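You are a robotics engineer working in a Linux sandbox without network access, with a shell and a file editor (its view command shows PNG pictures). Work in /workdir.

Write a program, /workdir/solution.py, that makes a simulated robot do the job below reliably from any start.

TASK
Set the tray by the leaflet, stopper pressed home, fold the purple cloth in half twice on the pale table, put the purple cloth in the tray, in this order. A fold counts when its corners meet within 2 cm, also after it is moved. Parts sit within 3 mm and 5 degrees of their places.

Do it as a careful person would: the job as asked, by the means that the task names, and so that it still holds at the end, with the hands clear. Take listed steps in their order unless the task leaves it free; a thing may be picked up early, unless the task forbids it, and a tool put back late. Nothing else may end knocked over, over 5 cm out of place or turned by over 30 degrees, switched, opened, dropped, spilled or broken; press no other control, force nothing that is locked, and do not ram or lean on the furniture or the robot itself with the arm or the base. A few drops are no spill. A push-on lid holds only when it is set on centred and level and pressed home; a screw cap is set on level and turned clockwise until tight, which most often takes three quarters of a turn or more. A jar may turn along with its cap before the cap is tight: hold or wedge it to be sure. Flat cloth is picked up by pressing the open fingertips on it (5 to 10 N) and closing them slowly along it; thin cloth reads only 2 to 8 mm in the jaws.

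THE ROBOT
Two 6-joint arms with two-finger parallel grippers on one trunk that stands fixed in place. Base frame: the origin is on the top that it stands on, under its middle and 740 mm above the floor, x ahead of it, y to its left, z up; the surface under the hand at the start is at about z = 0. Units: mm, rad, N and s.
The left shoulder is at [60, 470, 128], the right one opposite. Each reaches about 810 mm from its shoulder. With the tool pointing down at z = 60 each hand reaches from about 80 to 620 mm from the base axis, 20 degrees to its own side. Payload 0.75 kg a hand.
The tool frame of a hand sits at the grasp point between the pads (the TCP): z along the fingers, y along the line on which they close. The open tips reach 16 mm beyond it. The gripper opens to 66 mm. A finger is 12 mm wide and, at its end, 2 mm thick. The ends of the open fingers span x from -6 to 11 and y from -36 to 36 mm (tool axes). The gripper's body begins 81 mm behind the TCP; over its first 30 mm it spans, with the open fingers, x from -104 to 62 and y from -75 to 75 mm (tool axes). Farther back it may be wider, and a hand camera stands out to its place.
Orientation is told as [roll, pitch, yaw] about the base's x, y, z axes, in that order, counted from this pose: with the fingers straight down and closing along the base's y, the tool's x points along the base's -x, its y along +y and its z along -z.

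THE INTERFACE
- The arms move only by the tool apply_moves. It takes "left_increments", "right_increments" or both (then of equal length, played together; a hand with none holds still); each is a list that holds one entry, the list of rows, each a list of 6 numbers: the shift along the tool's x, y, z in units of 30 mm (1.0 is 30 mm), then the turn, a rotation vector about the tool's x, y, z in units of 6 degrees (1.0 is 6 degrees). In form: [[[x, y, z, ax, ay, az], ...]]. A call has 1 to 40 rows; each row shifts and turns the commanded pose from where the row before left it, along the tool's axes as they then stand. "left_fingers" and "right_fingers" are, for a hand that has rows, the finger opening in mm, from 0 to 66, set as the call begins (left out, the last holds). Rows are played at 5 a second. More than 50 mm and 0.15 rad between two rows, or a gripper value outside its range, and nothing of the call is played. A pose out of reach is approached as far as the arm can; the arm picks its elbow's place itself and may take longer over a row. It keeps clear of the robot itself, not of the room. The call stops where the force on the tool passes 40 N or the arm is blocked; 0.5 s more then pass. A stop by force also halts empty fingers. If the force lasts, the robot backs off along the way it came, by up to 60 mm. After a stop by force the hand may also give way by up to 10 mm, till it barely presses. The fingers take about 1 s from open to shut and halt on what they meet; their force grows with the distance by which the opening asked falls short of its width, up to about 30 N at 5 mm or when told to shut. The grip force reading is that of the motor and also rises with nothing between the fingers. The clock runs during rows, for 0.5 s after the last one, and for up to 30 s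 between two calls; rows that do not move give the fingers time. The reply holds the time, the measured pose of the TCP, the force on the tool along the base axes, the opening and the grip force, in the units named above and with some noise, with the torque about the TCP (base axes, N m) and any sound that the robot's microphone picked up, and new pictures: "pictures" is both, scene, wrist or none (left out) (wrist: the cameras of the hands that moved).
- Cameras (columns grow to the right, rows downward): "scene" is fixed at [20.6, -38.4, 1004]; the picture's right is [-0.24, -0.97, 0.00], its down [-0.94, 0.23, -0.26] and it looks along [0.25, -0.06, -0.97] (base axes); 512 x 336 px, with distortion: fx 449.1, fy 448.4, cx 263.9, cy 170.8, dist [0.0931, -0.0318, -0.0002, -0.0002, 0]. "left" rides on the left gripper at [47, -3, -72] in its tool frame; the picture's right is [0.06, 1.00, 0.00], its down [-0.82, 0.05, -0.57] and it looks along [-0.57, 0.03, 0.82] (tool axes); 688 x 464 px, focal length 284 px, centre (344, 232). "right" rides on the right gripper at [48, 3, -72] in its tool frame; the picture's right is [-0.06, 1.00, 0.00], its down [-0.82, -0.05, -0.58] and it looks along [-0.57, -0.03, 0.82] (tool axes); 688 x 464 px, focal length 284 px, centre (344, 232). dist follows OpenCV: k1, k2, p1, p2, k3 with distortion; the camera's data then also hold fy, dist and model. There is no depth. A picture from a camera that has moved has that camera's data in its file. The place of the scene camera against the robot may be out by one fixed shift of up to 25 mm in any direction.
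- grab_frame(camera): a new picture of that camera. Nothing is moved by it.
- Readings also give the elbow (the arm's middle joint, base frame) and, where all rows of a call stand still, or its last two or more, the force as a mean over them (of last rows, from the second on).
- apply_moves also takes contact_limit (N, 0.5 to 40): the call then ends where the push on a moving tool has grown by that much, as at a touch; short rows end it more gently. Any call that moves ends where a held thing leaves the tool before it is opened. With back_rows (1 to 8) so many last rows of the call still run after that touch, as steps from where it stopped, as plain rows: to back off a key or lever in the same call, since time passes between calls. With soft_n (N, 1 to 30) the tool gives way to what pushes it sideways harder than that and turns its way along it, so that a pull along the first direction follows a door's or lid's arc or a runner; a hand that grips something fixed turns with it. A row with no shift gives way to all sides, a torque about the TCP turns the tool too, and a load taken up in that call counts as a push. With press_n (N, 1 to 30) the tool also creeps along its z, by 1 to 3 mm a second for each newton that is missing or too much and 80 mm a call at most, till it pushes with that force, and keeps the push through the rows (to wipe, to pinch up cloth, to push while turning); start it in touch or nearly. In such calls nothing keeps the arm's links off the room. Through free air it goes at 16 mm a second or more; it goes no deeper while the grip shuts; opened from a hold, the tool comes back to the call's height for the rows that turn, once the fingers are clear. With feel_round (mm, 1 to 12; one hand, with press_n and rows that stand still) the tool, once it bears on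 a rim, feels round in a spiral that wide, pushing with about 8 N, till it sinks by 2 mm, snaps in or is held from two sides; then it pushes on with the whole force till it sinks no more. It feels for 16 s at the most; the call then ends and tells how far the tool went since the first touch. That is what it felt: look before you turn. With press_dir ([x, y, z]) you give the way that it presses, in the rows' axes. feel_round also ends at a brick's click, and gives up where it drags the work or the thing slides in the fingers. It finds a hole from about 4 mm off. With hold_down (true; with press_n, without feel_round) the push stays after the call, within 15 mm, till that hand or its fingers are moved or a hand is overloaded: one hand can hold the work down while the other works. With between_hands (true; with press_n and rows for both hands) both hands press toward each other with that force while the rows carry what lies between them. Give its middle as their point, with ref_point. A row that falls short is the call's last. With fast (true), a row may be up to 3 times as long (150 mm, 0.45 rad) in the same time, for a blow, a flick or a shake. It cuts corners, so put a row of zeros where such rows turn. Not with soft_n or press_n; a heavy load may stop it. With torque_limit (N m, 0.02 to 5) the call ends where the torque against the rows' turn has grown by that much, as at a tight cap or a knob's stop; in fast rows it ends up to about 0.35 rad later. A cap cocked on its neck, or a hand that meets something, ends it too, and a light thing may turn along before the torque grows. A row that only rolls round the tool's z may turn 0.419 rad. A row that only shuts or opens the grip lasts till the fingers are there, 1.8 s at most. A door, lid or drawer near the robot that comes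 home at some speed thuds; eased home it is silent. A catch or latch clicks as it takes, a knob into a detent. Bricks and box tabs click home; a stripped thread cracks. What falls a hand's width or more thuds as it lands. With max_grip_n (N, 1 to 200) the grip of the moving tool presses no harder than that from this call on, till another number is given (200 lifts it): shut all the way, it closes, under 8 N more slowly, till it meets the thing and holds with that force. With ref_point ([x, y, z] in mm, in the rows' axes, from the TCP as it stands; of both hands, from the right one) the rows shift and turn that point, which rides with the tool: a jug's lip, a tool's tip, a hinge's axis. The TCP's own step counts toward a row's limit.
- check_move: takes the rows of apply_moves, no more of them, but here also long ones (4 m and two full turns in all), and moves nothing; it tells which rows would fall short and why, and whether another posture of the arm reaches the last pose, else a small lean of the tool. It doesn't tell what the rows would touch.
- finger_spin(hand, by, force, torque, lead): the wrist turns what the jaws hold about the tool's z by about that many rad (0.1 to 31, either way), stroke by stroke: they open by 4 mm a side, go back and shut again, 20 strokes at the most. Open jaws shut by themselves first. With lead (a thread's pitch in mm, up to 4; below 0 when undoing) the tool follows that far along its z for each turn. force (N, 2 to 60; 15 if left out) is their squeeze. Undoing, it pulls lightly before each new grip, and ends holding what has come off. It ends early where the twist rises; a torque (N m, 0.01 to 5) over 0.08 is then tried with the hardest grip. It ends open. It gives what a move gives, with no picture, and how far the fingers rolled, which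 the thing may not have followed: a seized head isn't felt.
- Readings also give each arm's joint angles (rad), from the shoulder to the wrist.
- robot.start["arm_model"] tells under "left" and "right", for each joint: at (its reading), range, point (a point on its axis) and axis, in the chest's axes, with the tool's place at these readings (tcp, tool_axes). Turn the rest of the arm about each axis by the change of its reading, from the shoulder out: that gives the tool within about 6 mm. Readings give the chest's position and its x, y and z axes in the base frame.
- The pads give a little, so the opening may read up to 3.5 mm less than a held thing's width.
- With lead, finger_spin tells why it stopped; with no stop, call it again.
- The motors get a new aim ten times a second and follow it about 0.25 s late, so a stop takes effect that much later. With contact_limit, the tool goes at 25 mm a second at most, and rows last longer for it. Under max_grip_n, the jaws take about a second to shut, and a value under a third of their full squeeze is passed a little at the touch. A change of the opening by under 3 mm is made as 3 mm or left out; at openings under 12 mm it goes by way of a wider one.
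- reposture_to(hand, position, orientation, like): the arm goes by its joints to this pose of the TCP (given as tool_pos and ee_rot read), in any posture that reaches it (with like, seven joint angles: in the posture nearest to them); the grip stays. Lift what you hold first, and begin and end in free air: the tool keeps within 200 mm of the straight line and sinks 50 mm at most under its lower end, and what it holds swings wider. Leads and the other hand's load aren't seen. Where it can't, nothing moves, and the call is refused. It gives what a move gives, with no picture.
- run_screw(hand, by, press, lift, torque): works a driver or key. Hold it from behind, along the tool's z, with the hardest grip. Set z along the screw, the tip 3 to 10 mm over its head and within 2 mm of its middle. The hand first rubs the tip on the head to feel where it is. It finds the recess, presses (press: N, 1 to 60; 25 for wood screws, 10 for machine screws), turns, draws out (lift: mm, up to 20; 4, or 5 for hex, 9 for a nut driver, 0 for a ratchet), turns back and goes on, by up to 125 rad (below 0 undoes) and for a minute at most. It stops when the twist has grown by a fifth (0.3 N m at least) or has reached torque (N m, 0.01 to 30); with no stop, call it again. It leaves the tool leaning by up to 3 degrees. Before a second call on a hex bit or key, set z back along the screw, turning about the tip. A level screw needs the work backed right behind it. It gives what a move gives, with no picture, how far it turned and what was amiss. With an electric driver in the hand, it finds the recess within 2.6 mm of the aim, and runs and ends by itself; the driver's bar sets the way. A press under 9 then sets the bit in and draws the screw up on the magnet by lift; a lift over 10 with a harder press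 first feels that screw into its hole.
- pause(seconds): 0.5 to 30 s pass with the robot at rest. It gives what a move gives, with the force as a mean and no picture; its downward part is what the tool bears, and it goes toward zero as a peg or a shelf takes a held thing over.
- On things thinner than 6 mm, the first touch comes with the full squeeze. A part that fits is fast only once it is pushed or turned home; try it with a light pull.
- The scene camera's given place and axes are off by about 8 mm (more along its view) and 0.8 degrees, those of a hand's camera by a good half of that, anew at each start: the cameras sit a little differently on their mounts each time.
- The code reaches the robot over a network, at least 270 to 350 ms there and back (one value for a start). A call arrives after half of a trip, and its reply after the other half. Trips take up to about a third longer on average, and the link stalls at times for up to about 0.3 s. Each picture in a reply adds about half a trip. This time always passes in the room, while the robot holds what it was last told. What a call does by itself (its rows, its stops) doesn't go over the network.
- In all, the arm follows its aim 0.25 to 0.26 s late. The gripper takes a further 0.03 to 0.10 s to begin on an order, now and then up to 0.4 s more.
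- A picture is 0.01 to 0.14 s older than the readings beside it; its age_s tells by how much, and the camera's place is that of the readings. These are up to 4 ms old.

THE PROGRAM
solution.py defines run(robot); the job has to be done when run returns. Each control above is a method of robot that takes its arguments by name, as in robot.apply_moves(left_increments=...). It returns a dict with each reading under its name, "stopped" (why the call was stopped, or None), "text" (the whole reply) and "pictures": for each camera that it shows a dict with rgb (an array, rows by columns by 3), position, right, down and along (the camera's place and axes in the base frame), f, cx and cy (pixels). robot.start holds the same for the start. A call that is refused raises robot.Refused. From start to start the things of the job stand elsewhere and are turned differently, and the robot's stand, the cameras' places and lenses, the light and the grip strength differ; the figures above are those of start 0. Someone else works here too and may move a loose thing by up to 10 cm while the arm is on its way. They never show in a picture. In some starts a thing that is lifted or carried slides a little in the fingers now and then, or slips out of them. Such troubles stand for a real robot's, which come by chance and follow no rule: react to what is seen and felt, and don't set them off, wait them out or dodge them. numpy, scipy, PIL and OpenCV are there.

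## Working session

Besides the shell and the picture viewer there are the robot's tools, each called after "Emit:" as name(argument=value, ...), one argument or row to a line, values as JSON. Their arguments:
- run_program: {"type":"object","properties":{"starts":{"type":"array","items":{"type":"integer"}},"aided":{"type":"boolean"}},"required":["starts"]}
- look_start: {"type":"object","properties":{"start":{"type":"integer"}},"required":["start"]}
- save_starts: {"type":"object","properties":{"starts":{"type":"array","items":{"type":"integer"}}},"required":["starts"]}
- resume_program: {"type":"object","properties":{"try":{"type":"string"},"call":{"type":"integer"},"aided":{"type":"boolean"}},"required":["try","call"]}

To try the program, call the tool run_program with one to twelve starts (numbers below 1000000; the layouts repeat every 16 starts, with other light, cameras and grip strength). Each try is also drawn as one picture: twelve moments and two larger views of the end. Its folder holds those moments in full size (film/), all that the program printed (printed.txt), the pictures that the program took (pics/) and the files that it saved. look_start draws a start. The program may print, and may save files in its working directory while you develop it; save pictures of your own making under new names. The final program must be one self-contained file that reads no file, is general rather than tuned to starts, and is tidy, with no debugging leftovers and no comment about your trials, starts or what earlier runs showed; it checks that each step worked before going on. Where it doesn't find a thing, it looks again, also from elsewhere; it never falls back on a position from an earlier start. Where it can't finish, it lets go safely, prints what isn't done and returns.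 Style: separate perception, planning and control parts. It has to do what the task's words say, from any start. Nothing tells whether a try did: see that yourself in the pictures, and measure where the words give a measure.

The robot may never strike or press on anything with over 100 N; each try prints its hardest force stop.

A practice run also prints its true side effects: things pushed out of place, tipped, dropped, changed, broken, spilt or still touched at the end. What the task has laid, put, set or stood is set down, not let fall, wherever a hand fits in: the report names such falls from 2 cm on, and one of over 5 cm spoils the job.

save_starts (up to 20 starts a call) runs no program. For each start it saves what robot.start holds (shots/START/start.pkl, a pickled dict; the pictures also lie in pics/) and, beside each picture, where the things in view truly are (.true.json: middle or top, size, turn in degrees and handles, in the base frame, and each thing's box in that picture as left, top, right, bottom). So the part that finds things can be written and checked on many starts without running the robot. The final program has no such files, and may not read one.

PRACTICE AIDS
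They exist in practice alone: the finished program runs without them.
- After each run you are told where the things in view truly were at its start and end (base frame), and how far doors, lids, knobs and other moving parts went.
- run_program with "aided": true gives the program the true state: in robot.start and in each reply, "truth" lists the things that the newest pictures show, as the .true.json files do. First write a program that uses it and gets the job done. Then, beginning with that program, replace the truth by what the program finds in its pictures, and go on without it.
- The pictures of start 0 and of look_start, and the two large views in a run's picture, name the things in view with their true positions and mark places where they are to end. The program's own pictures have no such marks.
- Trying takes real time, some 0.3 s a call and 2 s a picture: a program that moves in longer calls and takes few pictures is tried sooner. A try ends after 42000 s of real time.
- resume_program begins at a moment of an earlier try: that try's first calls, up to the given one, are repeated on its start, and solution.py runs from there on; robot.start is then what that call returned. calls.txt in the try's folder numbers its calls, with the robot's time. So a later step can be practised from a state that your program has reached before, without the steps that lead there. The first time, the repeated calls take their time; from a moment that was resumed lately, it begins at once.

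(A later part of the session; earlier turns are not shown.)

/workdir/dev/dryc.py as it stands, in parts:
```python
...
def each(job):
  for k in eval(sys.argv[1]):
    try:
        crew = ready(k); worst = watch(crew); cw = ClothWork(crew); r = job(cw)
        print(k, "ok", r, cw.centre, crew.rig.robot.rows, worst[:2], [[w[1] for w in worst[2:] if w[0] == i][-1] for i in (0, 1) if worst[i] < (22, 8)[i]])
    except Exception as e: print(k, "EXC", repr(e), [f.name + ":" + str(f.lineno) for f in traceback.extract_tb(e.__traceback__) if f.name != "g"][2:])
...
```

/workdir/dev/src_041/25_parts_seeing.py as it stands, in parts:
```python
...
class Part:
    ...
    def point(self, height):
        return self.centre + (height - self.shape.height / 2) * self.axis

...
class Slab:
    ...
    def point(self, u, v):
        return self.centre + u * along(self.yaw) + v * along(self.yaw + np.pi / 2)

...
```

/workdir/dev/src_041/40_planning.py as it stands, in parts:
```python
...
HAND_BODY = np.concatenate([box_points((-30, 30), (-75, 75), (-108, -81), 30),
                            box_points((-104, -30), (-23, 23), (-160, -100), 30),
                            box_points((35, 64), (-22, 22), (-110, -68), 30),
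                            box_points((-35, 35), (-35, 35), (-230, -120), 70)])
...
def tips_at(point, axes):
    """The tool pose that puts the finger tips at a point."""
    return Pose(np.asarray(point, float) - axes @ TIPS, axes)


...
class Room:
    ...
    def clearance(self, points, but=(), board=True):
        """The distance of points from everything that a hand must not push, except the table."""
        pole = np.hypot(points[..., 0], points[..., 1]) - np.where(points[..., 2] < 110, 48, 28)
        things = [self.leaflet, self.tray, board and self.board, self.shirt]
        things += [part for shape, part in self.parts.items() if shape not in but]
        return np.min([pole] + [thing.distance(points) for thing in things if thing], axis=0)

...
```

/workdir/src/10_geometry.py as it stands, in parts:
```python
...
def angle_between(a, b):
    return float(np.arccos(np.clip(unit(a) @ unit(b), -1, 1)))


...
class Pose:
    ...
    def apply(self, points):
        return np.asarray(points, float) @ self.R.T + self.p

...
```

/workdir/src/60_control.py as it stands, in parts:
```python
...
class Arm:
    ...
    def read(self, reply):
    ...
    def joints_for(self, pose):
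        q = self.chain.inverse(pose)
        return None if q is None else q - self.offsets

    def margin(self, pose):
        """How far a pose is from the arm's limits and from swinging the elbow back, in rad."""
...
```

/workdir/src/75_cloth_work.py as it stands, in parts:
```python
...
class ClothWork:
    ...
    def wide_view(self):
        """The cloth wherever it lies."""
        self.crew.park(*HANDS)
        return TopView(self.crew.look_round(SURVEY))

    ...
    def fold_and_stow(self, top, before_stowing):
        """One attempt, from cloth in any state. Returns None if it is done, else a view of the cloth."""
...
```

```bash
cd /workdir && cat src/65_crew.py src/90_main.py src/85_dev.py src/86_common.py dev/wrap.py; cat dev/x1.py dev/x6.py dev/dc2.py dev/dc3.py dev/ed.py
```

```text
# =============================================================================
# Control: looking round and travelling
# =============================================================================

# Survey poses of the left hand: x, y, z, yaw, lean and its heading. The right hand mirrors them.
SURVEY = [(340, 170, 190, -0.3, 0.45, -0.4), (240, 150, 250, -0.7, 0.25, -0.7),
          (170, 190, 240, 0.1, 0.0, 0.0), (300, 265, 240, -0.3, 0.3, -0.2),
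          (290, 350, 230, -1.5, 0.0, 0.0), (400, 330, 190, -1.0, 0.3, -1.4),
          (340, 290, 240, 0.5, 0.15, -2.2), (330, 370, 220, 1.4, 0.0, 0.0),
          (320, 170, 160, 0.4, 0.45, -0.1)]
SECOND_SURVEY = [(330, 160, 175, -0.9, 0.4, -0.2), (280, 180, 200, 0.5, 0.35, -0.2),
                 (210, 150, 220, -1.3, 0.15, -1.0), (290, 230, 220, -0.9, 0.3, -0.6),
                 (380, 340, 200, -0.2, 0.1, -0.8), (360, 240, 180, -0.6, 0.4, -0.5)]


class Crew:
    """Both arms together with what they know of the room."""

    def __init__(self, robot):
        self.rig = Rig(robot)
        self.arms = self.rig.arms
        self.room = None

    def look_round(self, poses):
        views = []
        for x, y, z, yaw, lean, toward in poses:
            self.rig.move({hand: Pose(np.array([x, side * y - 30.0, z]),
                                      hand_axes(side * yaw, lean, side * toward))
                           for hand, side in SIDE.items()},
                          fingers=dict.fromkeys(HANDS, FULL_OPEN), pictures="wrist")
            views += [self.rig.picture(hand) for hand in HANDS]
            [keep(v, "survey") for v in views[-2:]]  #D
        return views

    def calibrate(self):
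        """Finds the true poses of hands and cameras, and the leaflet. Returns the views taken."""
        views = []
        for poses in (SURVEY, SECOND_SURVEY):
            views += self.look_round(poses)
            fit = Calibration(views, {hand: arm.chain for hand, arm in self.arms.items()},
                              {hand: arm.nominal_mount for hand, arm in self.arms.items()})
            good = fit.solve()
            leaflet = None if fit.points is None else Leaflet.through(fit.points)
            say("cal", good, leaflet, len(fit.points), fit.doubt[:, 3:5].max(0) * 1000)  #D
            if good and leaflet:
                break
        if not leaflet:
            raise Unfinished("the leaflet cannot be seen")
        for hand, arm in self.arms.items():
            arm.offsets, arm.mount = fit.result(hand)
        save_cal(self.rig, "cal.pkl")  #D
        self.room = Room(leaflet)
        return [self.arms[view.hand].corrected(view) for view in views]

    def map_room(self, views):
        """Notes the tray, the board and the two heaps of cloth."""
        room = self.room
        room.tray, rings = find_tray(views)
        room.parts.update(rings)
        room.board = find_board(views)
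        room.shirt = Heap(views, [shirt_pixels(view) for view in views], (40, 640, 180, 760), 125, 9)
        self.map_cloth(views)

    def map_cloth(self, views):
        self.room.cloth = Heap(views, [cloth_pixels(view)[0] for view in views], TABLE_AREA, 80, 2)

    def survey(self, thorough=False):
        """Looks at the whole table again."""
        self.park(*HANDS)
        views = self.look_round(SURVEY + SECOND_SURVEY * thorough)
        self.map_room(views)
        return views

    def travel(self, hand, goal, held=None, opening=None, but=(), **options):
        """Takes a hand to a pose by a clear route."""
        arm = self.arms[hand]
        points = hand_points(max(arm.opening, opening or 0))
        if held:
            points, but = np.concatenate([points, held.surface()]), [held.shape, *but]
        self.rig.move({hand: route(self.room, arm, goal, points, but)}, step=35 if held else 45,
                      fingers=None if opening is None else {hand: opening}, **options)

    def park(self, *hands):
        """Takes hands out of the way, each to its own side."""
        for hand in hands:
            goal = Pose(np.array([310.0, SIDE[hand] * 430, 215]), hand_axes(-0.3 * SIDE[hand]))
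            if dist(self.arms[hand].pose.p, goal.p) > 20:
                self.travel(hand, goal)

    def look(self, hand, pose, **options):
        self.travel(hand, pose, pictures="wrist", rest=2, **options)
        keep(self.rig.picture(hand), "look")  #D
        return self.rig.picture(hand)

    def inspect(self, hand, pose, **options):
        """Pictures of the spot at a pose's finger tips: from both sides, then from behind it."""
        arm, points = self.arms[hand], hand_points(FULL_OPEN)
        stands = [Pose(pose.apply((-20, aside, -75)), pose.R) for aside in (45, -45)]
        stands = [stand for stand in stands if arm.margin(stand) > 0.05
                  and self.room.clearance(stand.apply(points)).min() > 8]
        return [self.look(hand, stand, **options) for stand in stands + [backed_off(pose, 60)]]

    def press_down(self, hand, pose, lag, deepest=9.0):
        """Lowers a hand to a pose and on until it trails by `lag`. Returns its height over the pose."""
        arm, depth = self.arms[hand], lag + 0.5
        while True:
            stop = self.rig.move({hand: pose.shifted(-depth * UP)}, step=4, touching=True)
            height = arm.pose.p[2] - pose.p[2]
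            if stop or height + depth > lag or depth >= deepest:
                return height
            depth = min(lag + 1.5 - height, deepest)

    def put_everything_down(self):
        """Lowers whatever the hands hold until it bears, lets go and draws back."""
        holding = [hand for hand, arm in self.arms.items() if arm.shut and arm.opening > 0.6]
        for hand in holding:
            arm = self.arms[hand]
            while arm.tips[2] > 6:
                goal = raised(arm, arm.pose.shifted(-min(arm.tips[2] - 3, 12) * UP), 0)
                if arm.margin(goal) < 0.02 or self.rig.move({hand: goal}, step=6, touching=True):
                    break
                if arm.pose.p[2] - goal.p[2] > 4:
                    break
            self.rig.fingers({hand: min(arm.opening + 25, FULL_OPEN)})
        for hand, arm in self.arms.items():
            if arm.tips[2] < 100:
                self.rig.move({hand: raised(arm, backed_off(arm.pose, 25), 110)}, step=15)


# =============================================================================
# The job
# =============================================================================

def do_job(crew, left_to_do):
    views = crew.calibrate()
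    crew.map_room(views)
    tray, cloth = TrayWork(crew, views), ClothWork(crew)

    def check_tray():
        if not tray.confirm():
            tray.look_again()
            tray.set_tray(cloth.move_off)
            crew.room.cloth = None

    tray.set_tray(cloth.move_off)
    check_tray()
    left_to_do.pop(0)
    say("TRAY SET", cloth.centre); pickle.dump(room_state(crew), open("room.pkl", "wb"))  #D
    cloth.do(check_tray)
    check_tray()
    left_to_do.pop(0)


def run(robot):
    robot = Spy(robot)  #D
    crew = Crew(robot)
    left_to_do = ["setting the tray", "folding the cloth and putting it in the tray"]
    try:
        do_job(crew, left_to_do)
    except (Unfinished, robot.Refused) as problem:
        print(f"Not done: {' and '.join(left_to_do)} ({problem}).")
    try:
        crew.put_everything_down()
        if crew.room and crew.room.shirt:
            crew.park(*HANDS)
    except (Unfinished, robot.Refused) as problem:
        print(f"The hands could not be parked ({problem}).")
    say("END", left_to_do, spread(), cl())  #D
import pickle, os, time, sys
DEV = dict(attempts=2, n=0, views=[], log=[])
def keep(view, tag=""):
    DEV["n"] += 1
    name = f"d{DEV['n']:03d}_{tag}_{view.hand}"
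    cv2.imwrite(name + ".png", view.rgb[:, :, ::-1])
    d = {k: getattr(view, k) for k in ("hand", "f", "centre", "q", "opening")}; d["camera"] = (view.camera.p, view.camera.R); d["tool"] = (view.tool.p, view.tool.R)
    d["name"] = name; d["truth"] = DEV.get("truth"); d["clock"] = DEV.get("clock")
    DEV["views"].append(d)
    pickle.dump(DEV["views"], open("views.pkl", "wb"))
    return view
class Spy:
    def __init__(s, robot): s.r = robot; s.start = robot.start; s.Refused = robot.Refused; s.note(robot.start); s.n = 0
    def note(s, r):
        if r.get("truth"): DEV["truth"] = {**(DEV.get("truth") or {}), **{t["name"]: t for t in r["truth"]}}
        if "clock" in r: DEV["clock"] = r["clock"]
    def __getattr__(s, k):
        f = getattr(s.r, k)
        def g(*a, **kw):
            r = f(*a, **kw); s.note(r); DEV["log"].append((k, kw, {a_: b for a_, b in r.items() if a_ not in ("pictures", "text")})); s.n += 1; DEV["calls"] = s.n
            if r.get("stopped") or "out of reach" in r["text"]: say("  [stop]", r.get("stopped"), [l for l in r["text"].split("\n") if "out of reach" in l])
            for l in r["text"].split("\n"):
                if "sound" in l or "heard" in l: say("  [snd]", l)
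            return r
        return g
np.set_printoptions(precision=1, suppress=True, linewidth=200)
def fmt(x):
    if isinstance(x, (tuple, list)): return "(" + " ".join(map(fmt, x)) + ")"
    if isinstance(x, (float, np.floating)): return f"{x:.3g}"
    if isinstance(x, np.ndarray): return "[" + " ".join(f"{v:.1f}" if abs(v) < 30 else f"{v:.0f}" for v in x.ravel()) + "]"
    return str(x)
def say(*a):
    open("log.txt", "a").write(f"{DEV.get('calls')} t={DEV.get('clock') or 0:.0f} " + " ".join(map(fmt, a)) + "\n")
    if DEV.get("echo"): print(" ".join(map(fmt, a)))


def dump(): pickle.dump(DEV["log"], open("log.pkl", "wb"))
def save_cal(rig, name): pickle.dump({h: (a.offsets, a.mount.p, a.mount.R, a.nominal_mount.p, a.nominal_mount.R) for h, a in rig.arms.items()}, open(name, "wb"))
def load_cal(rig, name):
    for h, (o, p, R, p0, R0) in pickle.load(open(name, "rb")).items(): rig.arms[h].offsets, rig.arms[h].mount = o, Pose(p, R)
def scene(rig, tag=""):
    DEV["n"] += 1
    cv2.imwrite(f"d{DEV['n']:03d}_{tag}_scene.png", rig.robot.grab_frame(camera="scene")["pictures"]["scene"]["rgb"][:, :, ::-1])
def corners(): return np.array(DEV["truth"]["purple cloth"]["own_corners"])
def spread():
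    t = (DEV.get("truth") or {}).get("purple cloth")
    if not t: return ""
    c = corners(); d = sorted(dist(c[i], c[j]) for i in range(4) for j in range(i))
    return "TRUE pairs %.0f %.0f max %.0f" % (d[0], d[1], d[-1])
def cl():
    t = (DEV.get("truth") or {}).get("purple cloth")
    return t and "cloth " + " ".join("(%d %d %d)" % tuple(c) for c in t['own_corners']) + f" open {t['lies_open']} top {t['top_z']:.0f}"


def resumed(robot, cal):
    real = robot.start
    robot.start = pickle.load(open("/workdir/shots/0/start.pkl", "rb"))
    rig = Rig(robot); load_cal(rig, f"/workdir/runs/{cal}/cal.pkl")
    rig.reply = real if "left_tool_pos" in real else robot.pause(seconds=0.5)
    for a in rig.arms.values(): a.read(rig.reply); a.rebase(None, None); a.goal = a.pose
    return rig
NAMES = {"flask": "teal flask", "stopper": "cork stopper", "bowl": "dipping bowl"}
def show(p):
    if p is None: return "None"
    t = (DEV.get("truth") or {}).get(NAMES.get(p.shape.name))
    return f"{p.shape.name} {fmt(p.centre)} tilt {np.degrees(p.tilt):.0f} sup {p.support:.2f}" + (f" | err {fmt(p.centre - t['centre'])} {t['tilt']}" if t else "")
def room_state(crew):
    r = crew.room
    return dict(leaflet=(r.leaflet.foot, r.leaflet.slant), tray=(r.tray.size, r.tray.centre, r.tray.yaw), board=(r.board.size, r.board.centre, r.board.yaw), shirt=r.shirt.tree.data, parts={s.name: (p.centre, p.axis, p.support) for s, p in r.parts.items()})
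def resumed_crew(robot, run):
    crew = Crew.__new__(Crew); crew.rig = resumed(robot, run); crew.arms = crew.rig.arms; d = pickle.load(open(f"/workdir/runs/{run}/room.pkl", "rb"))
    shirt = Heap.__new__(Heap); shirt.tree = cKDTree(d["shirt"])
    crew.room = Room(Leaflet(*d["leaflet"]), Slab(*d["tray"]), Slab(*d["board"]), shirt, None, {s: Part(s, *d["parts"][s.name]) for s in [*SEATS, *RINGS]})
    return crew
def show_top(top, tag="top", marks=(), box=(40, 560, -420, 330)):
    im = top.rgb[:, :, ::-1].copy()
    for p in (top.outline - top.CORNER).astype(int): im[p[0], p[1]] = (0, 255, 255)
    x0, x1, y0, y1 = box; y0 = max(y0, -520)
    im = np.ascontiguousarray(im[x0:x1, int(y0 - top.CORNER[1]):int(y1 - top.CORNER[1])][::-1, ::-1])
    px = lambda c: (int(y1 - 1 - c[1]), int(x1 - 1 - c[0]))
    if DEV.get("truth") and "purple cloth" in DEV["truth"]:
        for k, c in enumerate(corners()):
            cv2.circle(im, px(c), 2, (0, 255, 0), -1); cv2.putText(im, f"{k}", px(c + [3, -3, 0]), 0, .45, (0, 255, 0), 1)
    for m in marks: cv2.drawMarker(im, px(m), (0, 0, 255), cv2.MARKER_TILTED_CROSS, 8)
    for x in range(100, 600, 100): cv2.putText(im, str(x), (0, x1 - x + 4), 0, .35, (0, 255, 255), 1)
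    for y in range(-400, 400, 100): cv2.putText(im, str(y), (y1 - y - 12, 10), 0, .35, (0, 255, 255), 1)
    DEV["n"] += 1; cv2.imwrite(f"d{DEV['n']:03d}_{tag}.png", im)

_run = run
def run(robot):
    import traceback
    try: _run(robot)
    except Exception as e:
        open("trace.txt", "w").write(traceback.format_exc()); print("EXC", repr(e), [f.name + ":" + str(f.lineno) for f in traceback.extract_tb(e.__traceback__)][2:])
def state(robot, runs):
    c = robot.start["clock"]; key = min(runs, key=lambda k: abs(k - c)); run, job = runs[key]
    robot = Spy(robot); crew = resumed_crew(robot, run); job(crew, ClothWork(crew))
def nextvar(V):
    f = "/workdir/dev/counter"; k = int(open(f).read()); open(f, "w").write(str(k + 1)); say("VARIANT", k, V[k % len(V)]); return V[k % len(V)]
def trial(crew, cw):
    DEV["ridge"] = nextvar(VARS)
    top = cw.overview(); sheet = top.folded(1) or top.rectangle(np.array([290, 145.]))
    cw.fold(top, sheet, 2)
    top = cw.overview(); sheet = top.folded(2) or top.rectangle(np.array([145, 145.]))
    cw.stow(top, sheet, 26) and cw.is_stowed()
VARS = [(32, 0.4, 5), (32, 0.4, None)]
def run(robot): state(robot, {570: ("042_start35", trial), 616: ("042_start37", trial), 607: ("042_start40", trial), 579: ("048_start48", trial), 678: ("048_start53", trial)})
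exec(open('/workdir/dev/dryc.py').read())
def job(cw): return cw.fold_and_stow(cw.wide_view(), lambda: None)
each(job)
exec(open('/workdir/dev/dryc.py').read())
_l=leaning; L=[]
def leaning(room,arm,point,axes):
    p=_l(room,arm,point,axes); L.append((arm.name[0],round(angle_between(p.R[:,2],axes[:,2]),2))); return p
def b(s,*a): L.clear()
def a(s,paths,*a):
    if len(paths)==2: print(' ',*[h+str([v for n,v in L if n==h]).replace('0.0,','0,').replace(' ','') for h in 'lr'])
wrapm("carry",a,b)
def job(cw): return cw.fold_and_stow(cw.wide_view(), lambda: None)
each(job)
def sub(path, a, b):
    s=open(path).read(); assert s.count(a)==1,(path,a,s.count(a)); open(path,'w').write(s.replace(a,b))
def cut(path, a, b, new):
    s=open(path).read(); i=s.index(a); j=s.index(b,i); open(path,'w').write(s[:i]+new+s[j:])
SEE,PLAN,WORK,CTRL,CREW,TRAY=['/workdir/src/'+f+'.py' for f in '30_cloth_seeing 45_cloth_planning 75_cloth_work 60_control 65_crew 70_tray_work'.split()]
```

```bash
cd /workdir && cat src/40_planning.py src/70_tray_work.py
```

```text
# =============================================================================
# Planning: free space, routes, grasps and placements
# =============================================================================

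SIDE = {"left": 1, "right": -1}
OTHER = {"left": "right", "right": "left"}


def box_points(xs, ys, zs, step=25.0):
    return lattice(*[np.linspace(a, b, int(np.ceil((b - a) / step)) + 1) for a, b in (xs, ys, zs)])


HAND_BODY = np.concatenate([box_points((-30, 30), (-75, 75), (-108, -81), 30),
                            box_points((-104, -30), (-23, 23), (-160, -100), 30),
                            box_points((35, 64), (-22, 22), (-110, -68), 30),
                            box_points((-35, 35), (-35, 35), (-230, -120), 70)])
FINGER = np.array([(x, y, z) for z, xs, thick in ((16, (-3, 9), 2), (6, (-4, 12), 8),
                                                  (-6, (-7, 15), 14), (-19, (-13, 16), 21),
                                                  (-32, (-19, 18), 29), (-55, (-30, 30), 29))
                   for x in xs for y in (0, thick)], float)


def finger_points(opening):
    finger = FINGER + (0, opening / 2, 0)
    return np.concatenate([finger, finger * (1, -1, 1)])


def hand_points(opening):
    return np.concatenate([finger_points(opening), HAND_BODY])


def tips_at(point, axes):
    """The tool pose that puts the finger tips at a point."""
    return Pose(np.asarray(point, float) - axes @ TIPS, axes)


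def backed_off(pose, by):
    return pose.shifted(-by * pose.R[:, 2])


@dataclass
class Room:
    """What is known to be on the table."""
    leaflet: Leaflet
    tray: Slab = None
    board: Slab = None
    shirt: Heap = None
    cloth: Heap = None
    parts: dict = field(default_factory=dict)

    def clearance(self, points, but=(), board=True):
        """The distance of points from everything that a hand must not push, except the table."""
        pole = np.hypot(points[..., 0], points[..., 1]) - np.where(points[..., 2] < 110, 48, 28)
        things = [self.leaflet, self.tray, board and self.board, self.shirt]
        things += [part for shape, part in self.parts.items() if shape not in but]
        return np.min([pole] + [thing.distance(points) for thing in things if thing], axis=0)

    @property
    def compartment(self):
        """The tray's large compartment, which is for the cloth."""
        return Slab((198, 198, TRAY_FLOOR), self.tray.point(-45, 0), self.tray.yaw)

    def may_hold(self, points):
        """Whether a part can be at these points."""
        return ((self.leaflet.distance(points) > 5) & (np.hypot(*points.T[:2]) > 58)
                & (self.shirt.distance(points) > -1))

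    def level(self, xy):
        """The height of the surface that a part at xy rests on."""
        return max(BOARD_TOP * (self.board.aside(xy) < 0), TRAY_FLOOR * (self.tray.aside(xy) < 0))

    def free_spots(self, xs, ys, but=(), cloth=True):
        """Places on the table with their distance from the nearest thing."""
        spots = lattice(np.arange(*xs, 20.0), np.arange(*ys, 20.0))
        room = self.clearance(at_level(spots, 8), but)
        if cloth and self.cloth:
            room = np.minimum(room, self.cloth.distance(at_level(spots, 8)))
        return spots, room


def pose_merit(room, arm, pose, opening, but, approach=60):
    """Rates a hand's pose and the straight way into it: 0 is ideal, None is not possible."""
    margin = min(arm.margin(pose), arm.margin(backed_off(pose, approach)))
    if margin < 0.09:
        return None
    fingers, body = pose.apply(finger_points(opening)), pose.apply(HAND_BODY)
    gap = min(room.clearance(fingers, but).min() + 4, fingers[:, 2].min() + 6,
              room.clearance(body, but).min() - 4, body[:, 2].min() - 4)
    if gap < 7:
        return None
    lean, twist = angle_between(pose.R[:, 2], -UP), abs(wrap(pose.yaw - arm.bearing(pose.p)))
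    return min(gap - 22, 0) / 15 + 3 * min(margin - 0.25, 0) - lean - lean ** 2 / 2 - 0.08 * twist


@dataclass
class Grasp:
    pose: Pose
    width: float
    merit: float
    in_cloth: bool

    @property
    def opening(self):
        return min(self.width + 20, FULL_OPEN)


# Where each part may be held: height on its axis, reach of the tips beyond that, and a penalty.
HOLDS = {FLASK: [(33, 8, 0.0), (66, 5, 1.0)], STOPPER: [(16.5, 3.5, 0.0)],
         BOWL: [(37, 10, 0.0), (34, 2, 1.0)]}


def grasps(room, arm, part):
    """The ways in which an arm can take a part across its axis, the best first."""
    if abs(part.axis[2]) > 0.7:
        closings = unit(np.cross(at_level(along(np.radians(np.arange(0, 360, 15))), 0), part.axis))
        leans, upright = (0, -0.2, 0.2, -0.4, 0.4, 0.6), part.axis * np.sign(part.axis[2])
    else:
        closings = unit(np.cross(UP, part.axis)) * [[1], [-1]]
        leans, upright = np.arange(-0.9, 0.91, 0.15), UP
    found = []
    for (height, depth, penalty), y, lean in itertools.product(HOLDS[part.shape], closings, leans):
        z = turn(lean * y) @ -upright
        pose = tips_at(part.point(height) + depth * z, np.c_[np.cross(y, z), y, z])
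        grasp = Grasp(pose, 2 * float(part.shape.radius_at(height)), 0.0, False)
        merit = pose_merit(room, arm, pose, grasp.opening, [part.shape])
        if merit is not None:
            gap = room.cloth.distance(pose.apply(finger_points(grasp.opening))).min()
            nearness = ramp(gap, 15, 0) * (1 + max(65 - pose.p[2], 0) / 12)
            grasp.merit, grasp.in_cloth = merit - penalty - nearness, gap < 4
            found.append(grasp)
    return sorted(found, key=lambda grasp: -grasp.merit)


def holding_pose(held, target, axes):
    """The tool pose nearest to `axes` that brings a held part (in tool axes) to a target."""
    axes = swing(axes @ held.axis, target.axis) @ axes
    return Pose(target.foot - axes @ held.foot, axes)


def placement(room, arm, held, target, opening):
    """The best tool pose for setting a held part down at a target, and its merit."""
    best, best_merit, but = None, -np.inf, [held.shape, SEATS[held.shape]]
    first = holding_pose(held, target, TOOL_DOWN).R
    for spin in np.radians(np.arange(0, 360, 15)):
        pose = holding_pose(held, target, turn(spin * target.axis) @ first)
        merit = pose_merit(room, arm, pose, opening, but) if abs(pose.R[2, 1]) < 0.3 else None
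        if merit is not None and merit > best_merit and arm.margin(pose.shifted(90 * UP)) > 0.06:
            best, best_merit = pose, merit
    return best, best_merit


def relay_spots(room, arms, shape):
    """A few free places on the table that both arms reach, the best first."""
    spots, gaps = room.free_spots((130, 460), (-140, 101), [shape])
    far = np.max([np.linalg.norm(spots - arm.chain.shoulder[:2], axis=1) for arm in arms.values()], 0)
    chosen = []
    for k in np.argsort(0.7 * np.maximum(far - 520, 0) - np.minimum(gaps, 105)):
        if gaps[k] > shape.radius + 15 and all(dist(spots[k], other) > 55 for other in chosen):
            chosen.append(spots[k])
    return chosen[:3]


@dataclass
class Move:
    hand: str
    grasp: Grasp
    target: Part
    merit: float


def best_move(room, arms, part, targets, hands=HANDS, steepest=np.pi):
    """The best way to take a part and set it down at one of the targets, or None."""
    choices = [(hand, grasp) for hand in hands for grasp in grasps(room, arms[hand], part)
               if angle_between(grasp.pose.R[:, 2], -part.axis) < steepest]
    choices.sort(key=lambda choice: -choice[1].merit)
    best = None
    for (hand, grasp), target in itertools.product(choices[:110], targets):
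        if best and grasp.merit < best.merit + 0.3:
            break
        pose, merit = placement(room, arms[hand], part.moved(grasp.pose.inverse()), target,
                                grasp.opening)
        if pose and (not best or grasp.merit + merit > best.merit + 0.15):
            best = Move(hand, grasp, target, grasp.merit + merit)
    return best


def plan_move(room, arms, part, home):
    """The next move that brings a part nearer to its home, or None.

    Only the right arm reaches the tray. A part that it cannot take from above is first stood up
    between the arms; failing that, it is laid there in a way that lets it be stood up.
    """
    spots = relay_spots(room, arms, part.shape)
    standing = [Part.resting(part.shape, spot, 0) for spot in spots]
    direct = best_move(room, arms, part, [home], ["right"], 0.45)
    relay = best_move(room, arms, part, standing)
    if direct and (not relay or direct.grasp.merit > relay.grasp.merit - 1.0):
        return direct
    if relay:
        return relay
    lying = [Part.resting(part.shape, spot, 0, at(along(angle), 0))
             for spot in spots[:2] for angle in np.radians([-130, -90, -50, 50, 90, 130])]
    sequels = [best_move(room, arms, target, standing[:1]) for target in lying]
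    order = sorted((-sequel.merit, k) for k, sequel in enumerate(sequels) if sequel)
    return next(filter(None, (best_move(room, arms, part, [lying[k]]) for _, k in order)), None)


def between(arm, a, b, share):
    """A pose on the straight line from a to b, and the angle between the two.

    The hand turns the way round that its wrist allows.
    """
    roll = 0.0
    qa, qb = arm.joints_for(a), arm.joints_for(b)
    if qa is not None and qb is not None:
        roll = (qb - qa)[5] * arm.chain.signs[5] - (qb - qa)[0] * arm.chain.signs[0]
    tilt = turn_vector(b.R @ turn(-roll * UP) @ a.R.T)
    pose = Pose(a.p + share * (b.p - a.p), turn(share * tilt) @ a.R @ turn(share * roll * UP))
    return pose, abs(roll) + np.linalg.norm(tilt)


def raised(arm, pose, level):
    """The pose lifted to a level, and drawn toward the shoulder if the arm is too short for that."""
    inward = -at(along(arm.bearing(pose.p)), 0)
    lifted = [pose.shifted(max(level - pose.p[2], 0) * UP + pull * inward) for pull in range(0, 120, 15)]
    return next((pose for pose in lifted if arm.margin(pose) > 0.05), pose)


def sweep(arm, a, b):
    """Poses from a to b that lie on a straight line in the joint angles."""
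    qa, qb = arm.joints_for(a) + arm.offsets, arm.joints_for(b) + arm.offsets
    count = int(max(dist(a.p, b.p) / 32, np.abs(qb - qa).sum() / 0.2, between(arm, a, b, 1)[1] / 0.11))
    return [arm.chain.forward(q) for q in np.linspace(qa, qb, count + 2)[1:]]


def route(room, arm, goal, points, but=()):
    """A path up, across and down to a goal: the lowest that keeps points of the tool clear."""
    if arm.margin(goal) < 0.02:
        raise Setback(f"the {arm.name} hand cannot reach {np.round(goal.p)}")
    start, best, best_gap = arm.pose, None, -np.inf
    for level in (0, 60, 90, 120, 150, 180, 210):
        above = raised(arm, start, level)
        across = [above] + sweep(arm, above, raised(arm, goal, level))
        swept = np.array([pose.apply(points) for pose in across])
        soft = room.cloth.distance(swept) if room.cloth else swept[..., 2] - 45
        gap = min(room.clearance(swept, but).min(), swept[..., 2].min(), soft.min())
        if gap > best_gap + 1:
            best, best_gap = across, gap
        if gap > 15:
            break
    return best[dist(best[0].p, start.p) < 1:] + [goal] * (dist(best[-1].p, goal.p) > 1)


# =============================================================================
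# Control: setting the tray
# =============================================================================

SURE = 0.42         # support from which a fit is believed


class TrayWork:
    """Puts flask, stopper and bowl in their places, as the leaflet shows them."""

    def __init__(self, crew, views):
        self.crew, self.rig, self.arms, self.room = crew, crew.rig, crew.arms, crew.room
        self.placed = set()         # the parts that a close look has shown in their seats
        self.misses = []            # the places where a close look did not show the part
        self.stopper_tight = False
        self.cloth_moves = 0
        self.note_parts(views)

    # ---- finding -------------------------------------------------------------

    def note_part(self, views, shape):
        """Records where the views show a part; if they do not show it, it is forgotten."""
        ghosts = [place for place in self.misses if self.missed(place) > 1]
        part = find_part(views, shape, self.room, ghosts)
        if SEATS[shape] in RINGS or SEATS[shape] in self.placed:
            at_home = refit_upright(nearest_views(views, self.home(shape).centre), self.home(shape), 6)
            if at_home.support > max(SURE, part.support - 0.12 if part else 0):
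                part = at_home
        self.room.parts.pop(shape, None)
        if part and part.support > 0.2:
            self.room.parts[shape] = part
        say("found", show(part))  #D

    def note_parts(self, views):
        for shape in SEATS:
            if shape in self.placed:
                self.room.parts[shape] = self.home(shape)
            else:
                self.note_part(views, shape)

    def look_again(self):
        """Surveys the table, and from more places if that does not show every part well."""
        for thorough in (False, True):
            self.note_parts(self.crew.survey(thorough))
            if all(shape in self.placed or shape in self.room.parts and self.room.parts[shape].support > 0.5
                   for shape in SEATS):
                return

    def missed(self, place):
        return sum(dist(place, miss) < 25 for miss in self.misses)

    def home(self, shape):
        seat = self.room.parts[SEATS[shape]]
        foot = seat.top - 10 * UP if shape is STOPPER else seat.foot
        return Part(shape, foot + shape.height / 2 * UP)

    def is_seated(self, part):
        """Whether a part is seen upright in its seat."""
        if part.support < SURE or SEATS[part.shape] not in self.room.parts:
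            return False
        off = part.centre - self.home(part.shape).centre
        aside, above, tilt = (5.0, 9.0, 0.25) if part.shape is STOPPER else (4.0, 6.0, 0.08)
        return np.hypot(*off[:2]) < aside and off[2] < above and part.tilt < tilt

    def note_close(self, part):
        """Records a part as a close look shows it."""
        self.room.parts[part.shape] = part
        self.placed.discard(part.shape)
        if self.is_seated(part):
            self.placed.add(part.shape)

    # ---- taking and putting --------------------------------------------------

    def holds(self, hand, grasp):
        return abs(self.arms[hand].opening + 1.5 - grasp.width) < 4.5

    def keep_holding(self, hand, grasp):
        if not self.holds(hand, grasp):
            raise Setback("a part has slipped out of the fingers")

    def take(self, hand, part, grasp):
        """Grips and lifts a part. Returns it in tool axes, or None after noting where it is now."""
        arm, shape = self.arms[hand], part.shape
        self.crew.park(OTHER[hand])
        views = self.crew.inspect(hand, grasp.pose, opening=FULL_OPEN)
        seen = refit(views, part)
        if seen.support < 0.62:
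            other = fit_any_way(views, shape, part.centre[:2], self.room.level(part.centre[:2]))
            seen = other if other.support > seen.support + 0.04 else seen
        say("seen", hand, show(seen), "last", refit(views[-1:], seen, 2).support)  #D
        if min(seen.support, refit(views[-1:], seen, 2).support) < SURE:
            self.misses.append(part.centre)
            self.look_again()
            return None
        self.note_close(seen)
        if angle_between(seen.axis, part.axis) > 0.2 or shape in self.placed:
            return None
        pose = holding_pose(part.moved(grasp.pose.inverse()), seen, grasp.pose.R)
        near = backed_off(pose, min(shape.height / 2 + 18, 45))
        self.rig.move({hand: near}, fingers={hand: grasp.opening}, rest=2)
        self.rig.settle({hand: near}, 1.0, 3)
        self.rig.move({hand: pose}, step=8)
        self.rig.settle({hand: pose}, 0.9, 2)
        if dist(arm.pose.p, pose.p) < 4:
            held = seen.moved(arm.pose.inverse())
            self.rig.fingers({hand: 0})
            say("gripped", arm.pose.p - pose.p, arm.opening, arm.grip)  #D
            if self.holds(hand, grasp):
                self.rig.move({hand: arm.pose.shifted(25 * UP)}, step=10, pictures="wrist")
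            if self.holds(hand, grasp):
                return self.see_held(hand, Part(shape, held.centre * (1, 0, 1),
                                                unit(held.axis * (1, 0, 1))))
        say("take failed", arm.pose.p - pose.p, arm.opening)  #D
        self.let_go(hand, grasp)
        self.check(hand, shape)
        return None

    def see_held(self, hand, held):
        """How a part sits in the fingers by now, from the picture of the last move."""
        seen = held_part(self.rig.picture(hand), held)
        keep(self.rig.picture(hand), "held"); say("held", seen.centre - held.centre, np.degrees(seen.axis - held.axis), seen.support)  #D
        return seen if seen.support > 0.3 else held

    def let_go(self, hand, grasp):
        arm = self.arms[hand]
        self.rig.fingers({hand: min(arm.opening + 8, grasp.opening)}, rows=2)
        self.rig.fingers({hand: grasp.opening}, rows=1)
        self.rig.move({hand: backed_off(arm.pose, 55)}, step=15)

    def lower(self, hand, held, grasp, target, exactly):
        """Sets a held part down from just above a target until it bears.

        Returns the part in tool axes and how far above the target it has stopped.
        """
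        arm = self.arms[hand]
        for _ in range(3):
            self.keep_holding(hand, grasp)
            self.rig.move({hand: holding_pose(held, target, arm.pose.R).shifted(15 * UP)},
                          step=15, pictures="wrist")
            self.keep_holding(hand, grasp)
            before, held = held, self.see_held(hand, held)
            if dist(before.foot, held.foot) < 3:
                break
        pose = holding_pose(held, target, arm.pose.R)
        for height, tolerance in ((13, 0.6), (6, 1.5))[not exactly:]:
            self.rig.move({hand: pose.shifted(height * UP)}, step=4)
            self.rig.settle({hand: pose.shifted(height * UP)}, tolerance)
        height = self.crew.press_down(hand, pose, 1.8)
        say("lowered", arm.pose.p - pose.p, arm.force, arm.opening)  #D
        return held, height

    def put_home(self, hand, held, grasp):
        """Tries to set a held part into its seat. Returns the part in tool axes, and the outcome."""
        arm, shape, kind = self.arms[hand], held.shape, SEATS[held.shape]
        for _ in range(3):
            pose = placement(self.room, arm, held, self.home(shape), grasp.opening)[0]
            if pose is None or angle_between(pose.R[:, 2], -UP) > 0.7:
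                break
            seat = refit_upright(self.crew.inspect(hand, pose, held=held), self.room.parts[kind], 14)
            say("seat", show(seat), seat.centre - self.room.parts[kind].centre)  #D
            self.keep_holding(hand, grasp)
            if seat.support < 0.56:
                self.placed.discard(kind)
                break
            self.room.parts[kind] = seat
            held, height = self.lower(hand, held, grasp, self.home(shape), True)
            if height < (7 if shape is STOPPER else 4) or self.snapped():
                return held, True
            self.rig.move({hand: arm.pose.shifted(15 * UP)}, step=8)
        return held, False

    def put_down(self, hand, held, grasp, targets):
        """Sets a held part on the table at the first target that the arm can reach."""
        arm = self.arms[hand]
        for target in targets:
            pose = placement(self.room, arm, held, target, grasp.opening)[0]
            if pose:
                self.crew.travel(hand, pose.shifted(25 * UP), held)
                return self.lower(hand, held, grasp, target, False)[0]
        raise Setback(f"there is no room to put the {held.shape.name} down")

    def check(self, hand, shape):
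        """Looks at a part from where the hand has drawn back to, and from one side."""
        arm = self.arms[hand]
        self.rig.fingers({hand: FULL_OPEN}, rows=2, pictures="wrist")
        views = [self.rig.picture(hand)]
        keep(views[0], "check")  #D
        stands = [Pose(arm.pose.apply((-20, aside, -15)), arm.pose.R) for aside in (50, -50)]
        views += [self.crew.look(hand, stand) for stand in stands if arm.margin(stand) > 0.05][:2]
        seen = refit(views, self.room.parts[shape])
        say("check", show(seen), seen.centre - self.home(shape).centre)  #D
        self.note_close(seen)
        if seen.support < SURE:
            self.look_again()

    def snapped(self):
        """Whether the stopper has been heard to snap in since it was last taken."""
        self.stopper_tight |= any("snap" in sound for sound in self.rig.sounds)
        return self.stopper_tight

    # ---- the steps -----------------------------------------------------------

    def move_part(self, part, move):
        hand, grasp, shape = move.hand, move.grasp, part.shape
        homeward = dist(move.target.centre, self.home(shape).centre) < 1
        held = self.take(hand, part, grasp)
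        if not held:
            return
        if shape is STOPPER:
            self.rig.sounds, self.stopper_tight = [], False
        held, seated = self.put_home(hand, held, grasp) if homeward else (held, False)
        if not seated:
            spots = relay_spots(self.room, self.arms, shape)
            held = self.put_down(hand, held, grasp, [move.target] * (not homeward)
                                 + [Part.resting(shape, spot, 0) for spot in spots])
        self.room.parts[shape] = held.moved(self.arms[hand].pose)
        self.let_go(hand, grasp)
        if homeward and not seated:
            self.look_again()
        else:
            self.check(hand, shape)

    def press_stopper(self):
        """Presses the stopper with the shut finger tips, and feels whether it is home."""
        arm, top = self.arms["right"], self.room.parts[STOPPER].top
        pose = tips_at(top, hand_axes(arm.bearing(top)))
        self.crew.travel("right", pose.shifted(25 * UP), opening=8)
        self.rig.settle({"right": pose.shifted(8 * UP)})
        self.crew.press_down("right", pose, 1.5)
        self.rig.press("right", 26)
        proud = arm.tips[2] - self.home(STOPPER).top[2]
        self.stopper_tight = self.snapped() or proud < 3.2
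        say("pressed", arm.pose.p - pose.p, arm.force, proud, self.stopper_tight)  #D
        self.rig.move({"right": pose.shifted(55 * UP)}, step=10)
        self.check("right", STOPPER)

    def next_part(self):
        """The first part in the leaflet's order that is not yet in its place, or None."""
        return next((shape for shape in SEATS if shape not in self.placed
                     or shape is STOPPER and not self.snapped()), None)

    def under_cloth(self, part, move):
        """Whether the cloth hides a part, lies on it or is in the way of the fingers."""
        if not part:
            return True
        rim = part.centre[:2] + (part.shape.radius + 10) * along(np.linspace(0, 2 * np.pi, 16))
        around = np.mean(self.room.cloth.distance(at_level(rim, 3)) < 2)
        return around > 0.4 or around > 0 and (not move or move.grasp.in_cloth or move.merit < -2
                                               or part.support < 0.55 or self.missed(part.centre))

    def advance(self, shape, move_cloth):
        """Does the next thing that a part needs."""
        if shape in self.placed:
            return self.press_stopper()
        part = self.room.parts.get(shape)
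        move = part and plan_move(self.room, self.arms, part, self.home(shape))
        say("plan", shape.name, move and (move.hand, move.merit, move.grasp.width, move.grasp.in_cloth, move.grasp.pose.yaw, move.grasp.pose.R[:, 2], move.target.centre, move.target.tilt))  #D
        if self.under_cloth(part, move) and self.cloth_moves < 4:
            self.cloth_moves, self.misses = self.cloth_moves + 1, []
            move_cloth(part)
            self.look_again()
        elif move:
            self.move_part(part, move)
        else:
            self.misses += [part.centre] if part else []
            raise Setback(f"the {shape.name} cannot be " + ("taken" if part else "found"))

    def set_tray(self, move_cloth):
        """Works through the leaflet. `move_cloth` takes the cloth off a part."""
        if any(shape not in self.room.parts or self.room.parts[shape].support < 0.3 for shape in SEATS):
            self.look_again()
        for _ in range(30):
            shape = self.next_part()
            if shape is None:
                return
            try:
                self.advance(shape, move_cloth)
            except Setback:
                say("SETBACK", sys.exc_info()[1])  #D
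                self.crew.put_everything_down()
                self.look_again()
        raise Unfinished(f"the {shape.name} is not in its place")

    def confirm(self):
        """Whether a close look shows all three parts in their seats. Others are struck off."""
        middle = (self.room.parts[SMALL_RING].centre + self.room.parts[LARGE_RING].centre)[:2] / 2
        yaw, arm = self.room.tray.yaw, self.arms["right"]
        stands = [leaning(self.room, arm, at(middle - 75 * along(yaw + swerve), 150), hand_axes(yaw + swerve))
                  for swerve in (0.6, 0.0, -0.6)]
        views = [self.crew.look("right", stand, opening=FULL_OPEN) for stand in stands]
        for shape in SEATS:
            seen = refit_upright(views, self.home(shape), 8)
            say("confirm", show(seen), seen.centre - self.home(shape).centre)  #D
            if seen.support < SURE:
                self.placed.discard(shape)
        return self.next_part() is None
```

```bash
cd /workdir && cat dev/dryc.py dev/dx.py; python3 dev/dc3.py "[3]" q 2>&1 | tail -30
```

```text
import sys; __name__ = "x"
exec(open('/workdir/dev/dry.py').read())
def show_top(*a, **k): pass
def scene(*a): pass
_TV = TopView
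def fake_top(poly):
    t = _TV.__new__(_TV); m = np.zeros(_TV.SIZE, np.uint8); cv2.fillPoly(m, [(np.array(poly) - _TV.CORNER)[:, ::-1].astype(np.int32)], 1)
    t.cloth = m > 0; t.bare = ~t.cloth; t.depth = ndimage.distance_transform_edt(t.cloth) - ndimage.distance_transform_edt(t.bare); t.outline = max(cv2.findContours(m, 0, 1)[0], key=len)[:, 0, ::-1] + _TV.CORNER; return t
POLY = [None]; RNG = np.random.default_rng(1)
def TopView(views, level=0, d=0): return fake_top(POLY[0])
DEV["clock"] = 0
def wrapm(name, after=None, before=None):
    f = getattr(ClothWork, name)
    def g(s, *a, **k):
        before and before(s, *a, **k); r = f(s, *a, **k); after and after(s, *a, **k); return r
    setattr(ClothWork, name, g)
def box(c, u, v, yaw=0.0): s = Slab((0, 0, 0), np.array(c, float), yaw); return [s.point(a * u, b * v) for a, b in QUADRANTS]
def a1(s, paths, *a):
    h = list(paths)[0]; y = s.centre[1]
    if len(paths) == 1 and abs(paths[h][-1][2] - 50) < 1: p = s.arms[h].tips[:2]; d = SIDE[h]; POLY[0] = p + np.array([(0, 0), (70, -285 * d), (0, -355 * d), (-70, -285 * d)])
    if len(paths) == 2 and abs(paths[h][-1][2] - 20) < 1: e = paths[h][-1][0]; POLY[0] = [(e, y + 215), (e - 215, y), (e, y - 215)]
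_TV.weave = lambda s, *a: np.pi / 4 + RNG.uniform(-.05, .05)
def a3(s, folds, width):
    d = plan_drape(s.room, folds); u = unit(d.end - d.start); n = (120, 73, 73)[folds]
    POLY[0] = box(d.end + ((60, 60, 36)[folds] - n) * u, *((120, 145), (145, 73), (73, 73))[folds], RNG.uniform(-.08, .08))
def a4(s, *a): b = s.room.compartment; POLY[0] = box(b.centre, 73, 73, b.yaw)
def a5(s, *a): s.arms["right"].opening = 3.8
wrapm("carry", a1); wrapm("drape", a3); wrapm("stow", a4); wrapm("scoop", a5)
def hands_gap(crew):
    a, b = (crew.arms[h].pose.apply(hand_points(crew.arms[h].opening)) for h in HANDS); return cKDTree(a).query(b)[0].min()
def watch(crew):
    send = crew.rig._send; worst = [999, 999]
    def f(rows, fingers=None, **o):
        n = len(next(iter(rows.values())))
        for k in range(n):
            r = send({h: v[k:k + 1] for h, v in rows.items()}, fingers, **o)
            if k % 2 == 0 or k == n - 1:
                c = culprit(crew); g = hands_gap(crew), c[0]
                for i in (0, 1):
                    if g[i] < worst[i]: worst[i] = round(g[i]); worst.append((i, [q.name for q in traceback.extract_stack() if q.name not in ("g", "f", "move", "each", "<module>", "job", "fold_and_stow")] + [c[1:]]))
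        return r
    crew.rig._send = f; return worst
def ready(k):
    crew, T = fake_crew(k); w = TrayWork.__new__(TrayWork); w.room = crew.room
    for s in SEATS: crew.room.parts[s] = w.home(s)
    POLY[0] = np.array(T["purple cloth"]["corners"])[:, :2]; crew.park(*HANDS); crew.room.cloth = None; return crew
def each(job):
  for k in eval(sys.argv[1]):
    try:
        crew = ready(k); worst = watch(crew); cw = ClothWork(crew); r = job(cw)
        print(k, "ok", r, cw.centre, crew.rig.robot.rows, worst[:2], [[w[1] for w in worst[2:] if w[0] == i][-1] for i in (0, 1) if worst[i] < (22, 8)[i]])
    except Exception as e: print(k, "EXC", repr(e), [f.name + ":" + str(f.lineno) for f in traceback.extract_tb(e.__traceback__) if f.name != "g"][2:])
def culprit(crew):
    r = crew.room; out = []
    for h, a in crew.arms.items():
        P = a.pose.apply(hand_points(a.opening))
        d = dict(table=a.pose.apply(HAND_BODY)[:, 2].min() - 8, pole=(np.hypot(P[:, 0], P[:, 1]) - np.where(P[:, 2] < 110, 48, 28)).min(), leaf=r.leaflet.distance(P).min(), tray=np.maximum(r.tray.distance(P), -r.compartment.aside(P)).min(), parts=min(p.distance(P).min() for p in r.parts.values()), board=r.board.distance(P).min() if r.board else 999, shirt=r.shirt.distance(P).min() if r.shirt else 999)
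        k = min(d, key=d.get); out.append((d[k], h, k, a.tips.round()))
    return min(out, key=lambda o: o[0])
exec(open('/workdir/dev/dryc.py').read())
exec(open('/workdir/dev/x1.py').read()); exec(open('/workdir/dev/' + sys.argv[3]).read())
def scene(*a): pass
DEV["truth"] = {"purple cloth": None}
def job(cw):
    a3(cw, int(sys.argv[4]), 0); trial(cw.crew, cw)
each(job); open('/workdir/dev/counter','w').write('0')
  l[0.0] r[0.0]
  l[0,0,0,0,0,0,0,0.0] r[0,0,0,0,0,0,0,0.0]
  l[0,0.1,0,0,0,0,0,0.0] r[0,0,0,0,0,0,0,0.0]
  l[0,0,0,0,0,0,0,0.0] r[0,0,0,0,0,0,0,0.0]
  l[0,0,0,0,0.1,0.25,0.45,0.6] r[0,0,0,0,0,0,0,0.0]
  l[0.55,0.2,0.1,0,0,0,0,0.0] r[0,0,0,0,0,0,0,0.0]
  l[0,0,0,0,0,0,0,0.0] r[0,0,0,0,0,0,0,0.0]
3 EXC Setback('the hands would meet') ['fold_and_stow:2583', 'fold:2517', 'drape:2326', 'carry:2312', 'move:1706', '_keep_apart:1670']
```

```bash
cd /workdir && cat > dev/dc4.py <<'EOF'
exec(open('/workdir/dev/dryc.py').read())
_l=leaning; L=[]
def leaning(room,arm,point,axes):
    p=_l(room,arm,point,axes); q=arm.joints_for(tips_at(point,axes)); L.append((arm.name[0],point.round(),round(angle_between(p.R[:,2],axes[:,2]),2),axes[:,2].round(2).tolist(),None if q is None else q.round(2).tolist(), round(arm.margin(tips_at(point,axes)),2), round(room.clearance(tips_at(point,axes).apply(HAND_BODY)).min()))); return p
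def job(cw):
    try: return cw.fold_and_stow(cw.wide_view(), lambda: None)
    except Setback:
        for l in L[-16:]: print(*l)
        print(cw.arms['left'].chain.limits.round(2).tolist())
        raise
each(job)
EOF
python3 dev/dc4.py "[3]" q
```

```text
l [375.  47. 138.] 0.0 [-0.0, -0.39, -0.92] [0.82, 0.37, 1.36, 0.3, 1.12, 2.3] 0.64 146
l [295.  47.  85.] 0.0 [0.59, -0.39, -0.7] [1.26, 0.18, 2.03, -1.07, 0.53, -2.76] 0.3 112
l [279.  47.  74.] 0.0 [0.59, -0.39, -0.7] [1.3, 0.19, 2.06, -1.13, 0.55, -2.65] 0.35 101
l [263.  47.  62.] 0.0 [0.59, -0.39, -0.7] [1.35, 0.2, 2.08, -1.19, 0.56, -2.55] 0.36 90
l [247.  47.  51.] 0.0 [0.59, -0.39, -0.7] [1.4, 0.22, 2.11, -1.24, 0.58, -2.46] 0.38 82
l [231.  47.  39.] 0.0 [0.59, -0.39, -0.7] [1.44, 0.24, 2.13, -1.28, 0.6, -2.37] 0.4 69
l [215.  47.  28.] 0.0 [0.59, -0.39, -0.7] [1.49, 0.27, 2.14, -1.31, 0.62, -2.29] 0.42 56
l [197.  47.  26.] 0.0 [0.59, -0.39, -0.7] [1.54, 0.27, 2.14, -1.3, 0.65, -2.26] 0.45 44
r [375. -66. 116.] 0.0 [0.0, 0.3, -0.96] [0.82, 0.38, 1.4, 0.22, 1.15, 2.32] 0.64 146
r [309. -66.  68.] 0.0 [0.62, 0.3, -0.73] [1.24, 0.21, 2.03, -1.05, 0.59, -2.78] 0.27 94
r [293. -66.  57.] 0.0 [0.62, 0.3, -0.73] [1.28, 0.22, 2.06, -1.1, 0.6, -2.69] 0.37 84
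r [277. -66.  45.] 0.0 [0.62, 0.3, -0.73] [1.32, 0.23, 2.08, -1.14, 0.61, -2.59] 0.41 77
r [261. -66.  34.] 0.0 [0.62, 0.3, -0.73] [1.37, 0.25, 2.11, -1.18, 0.63, -2.51] 0.43 74
r [245. -66.  22.] 0.0 [0.62, 0.3, -0.73] [1.41, 0.27, 2.13, -1.22, 0.64, -2.42] 0.44 76
r [229. -66.  11.] 0.0 [0.62, 0.3, -0.73] [1.46, 0.3, 2.14, -1.24, 0.66, -2.34] 0.46 71
r [211. -66.   9.] 0.0 [0.62, 0.3, -0.73] [1.51, 0.3, 2.15, -1.23, 0.69, -2.31] 0.49 58
[[-3.05, 3.05], [-1.82, 1.22], [0.03, 3.11], [-3.05, 3.05], [-1.83, 2.2], [-3.05, 3.05]]
3 EXC Setback('the hands would meet') ['fold_and_stow:2583', 'fold:2517', 'drape:2326', 'carry:2312', 'move:1706', '_keep_apart:1670']
```

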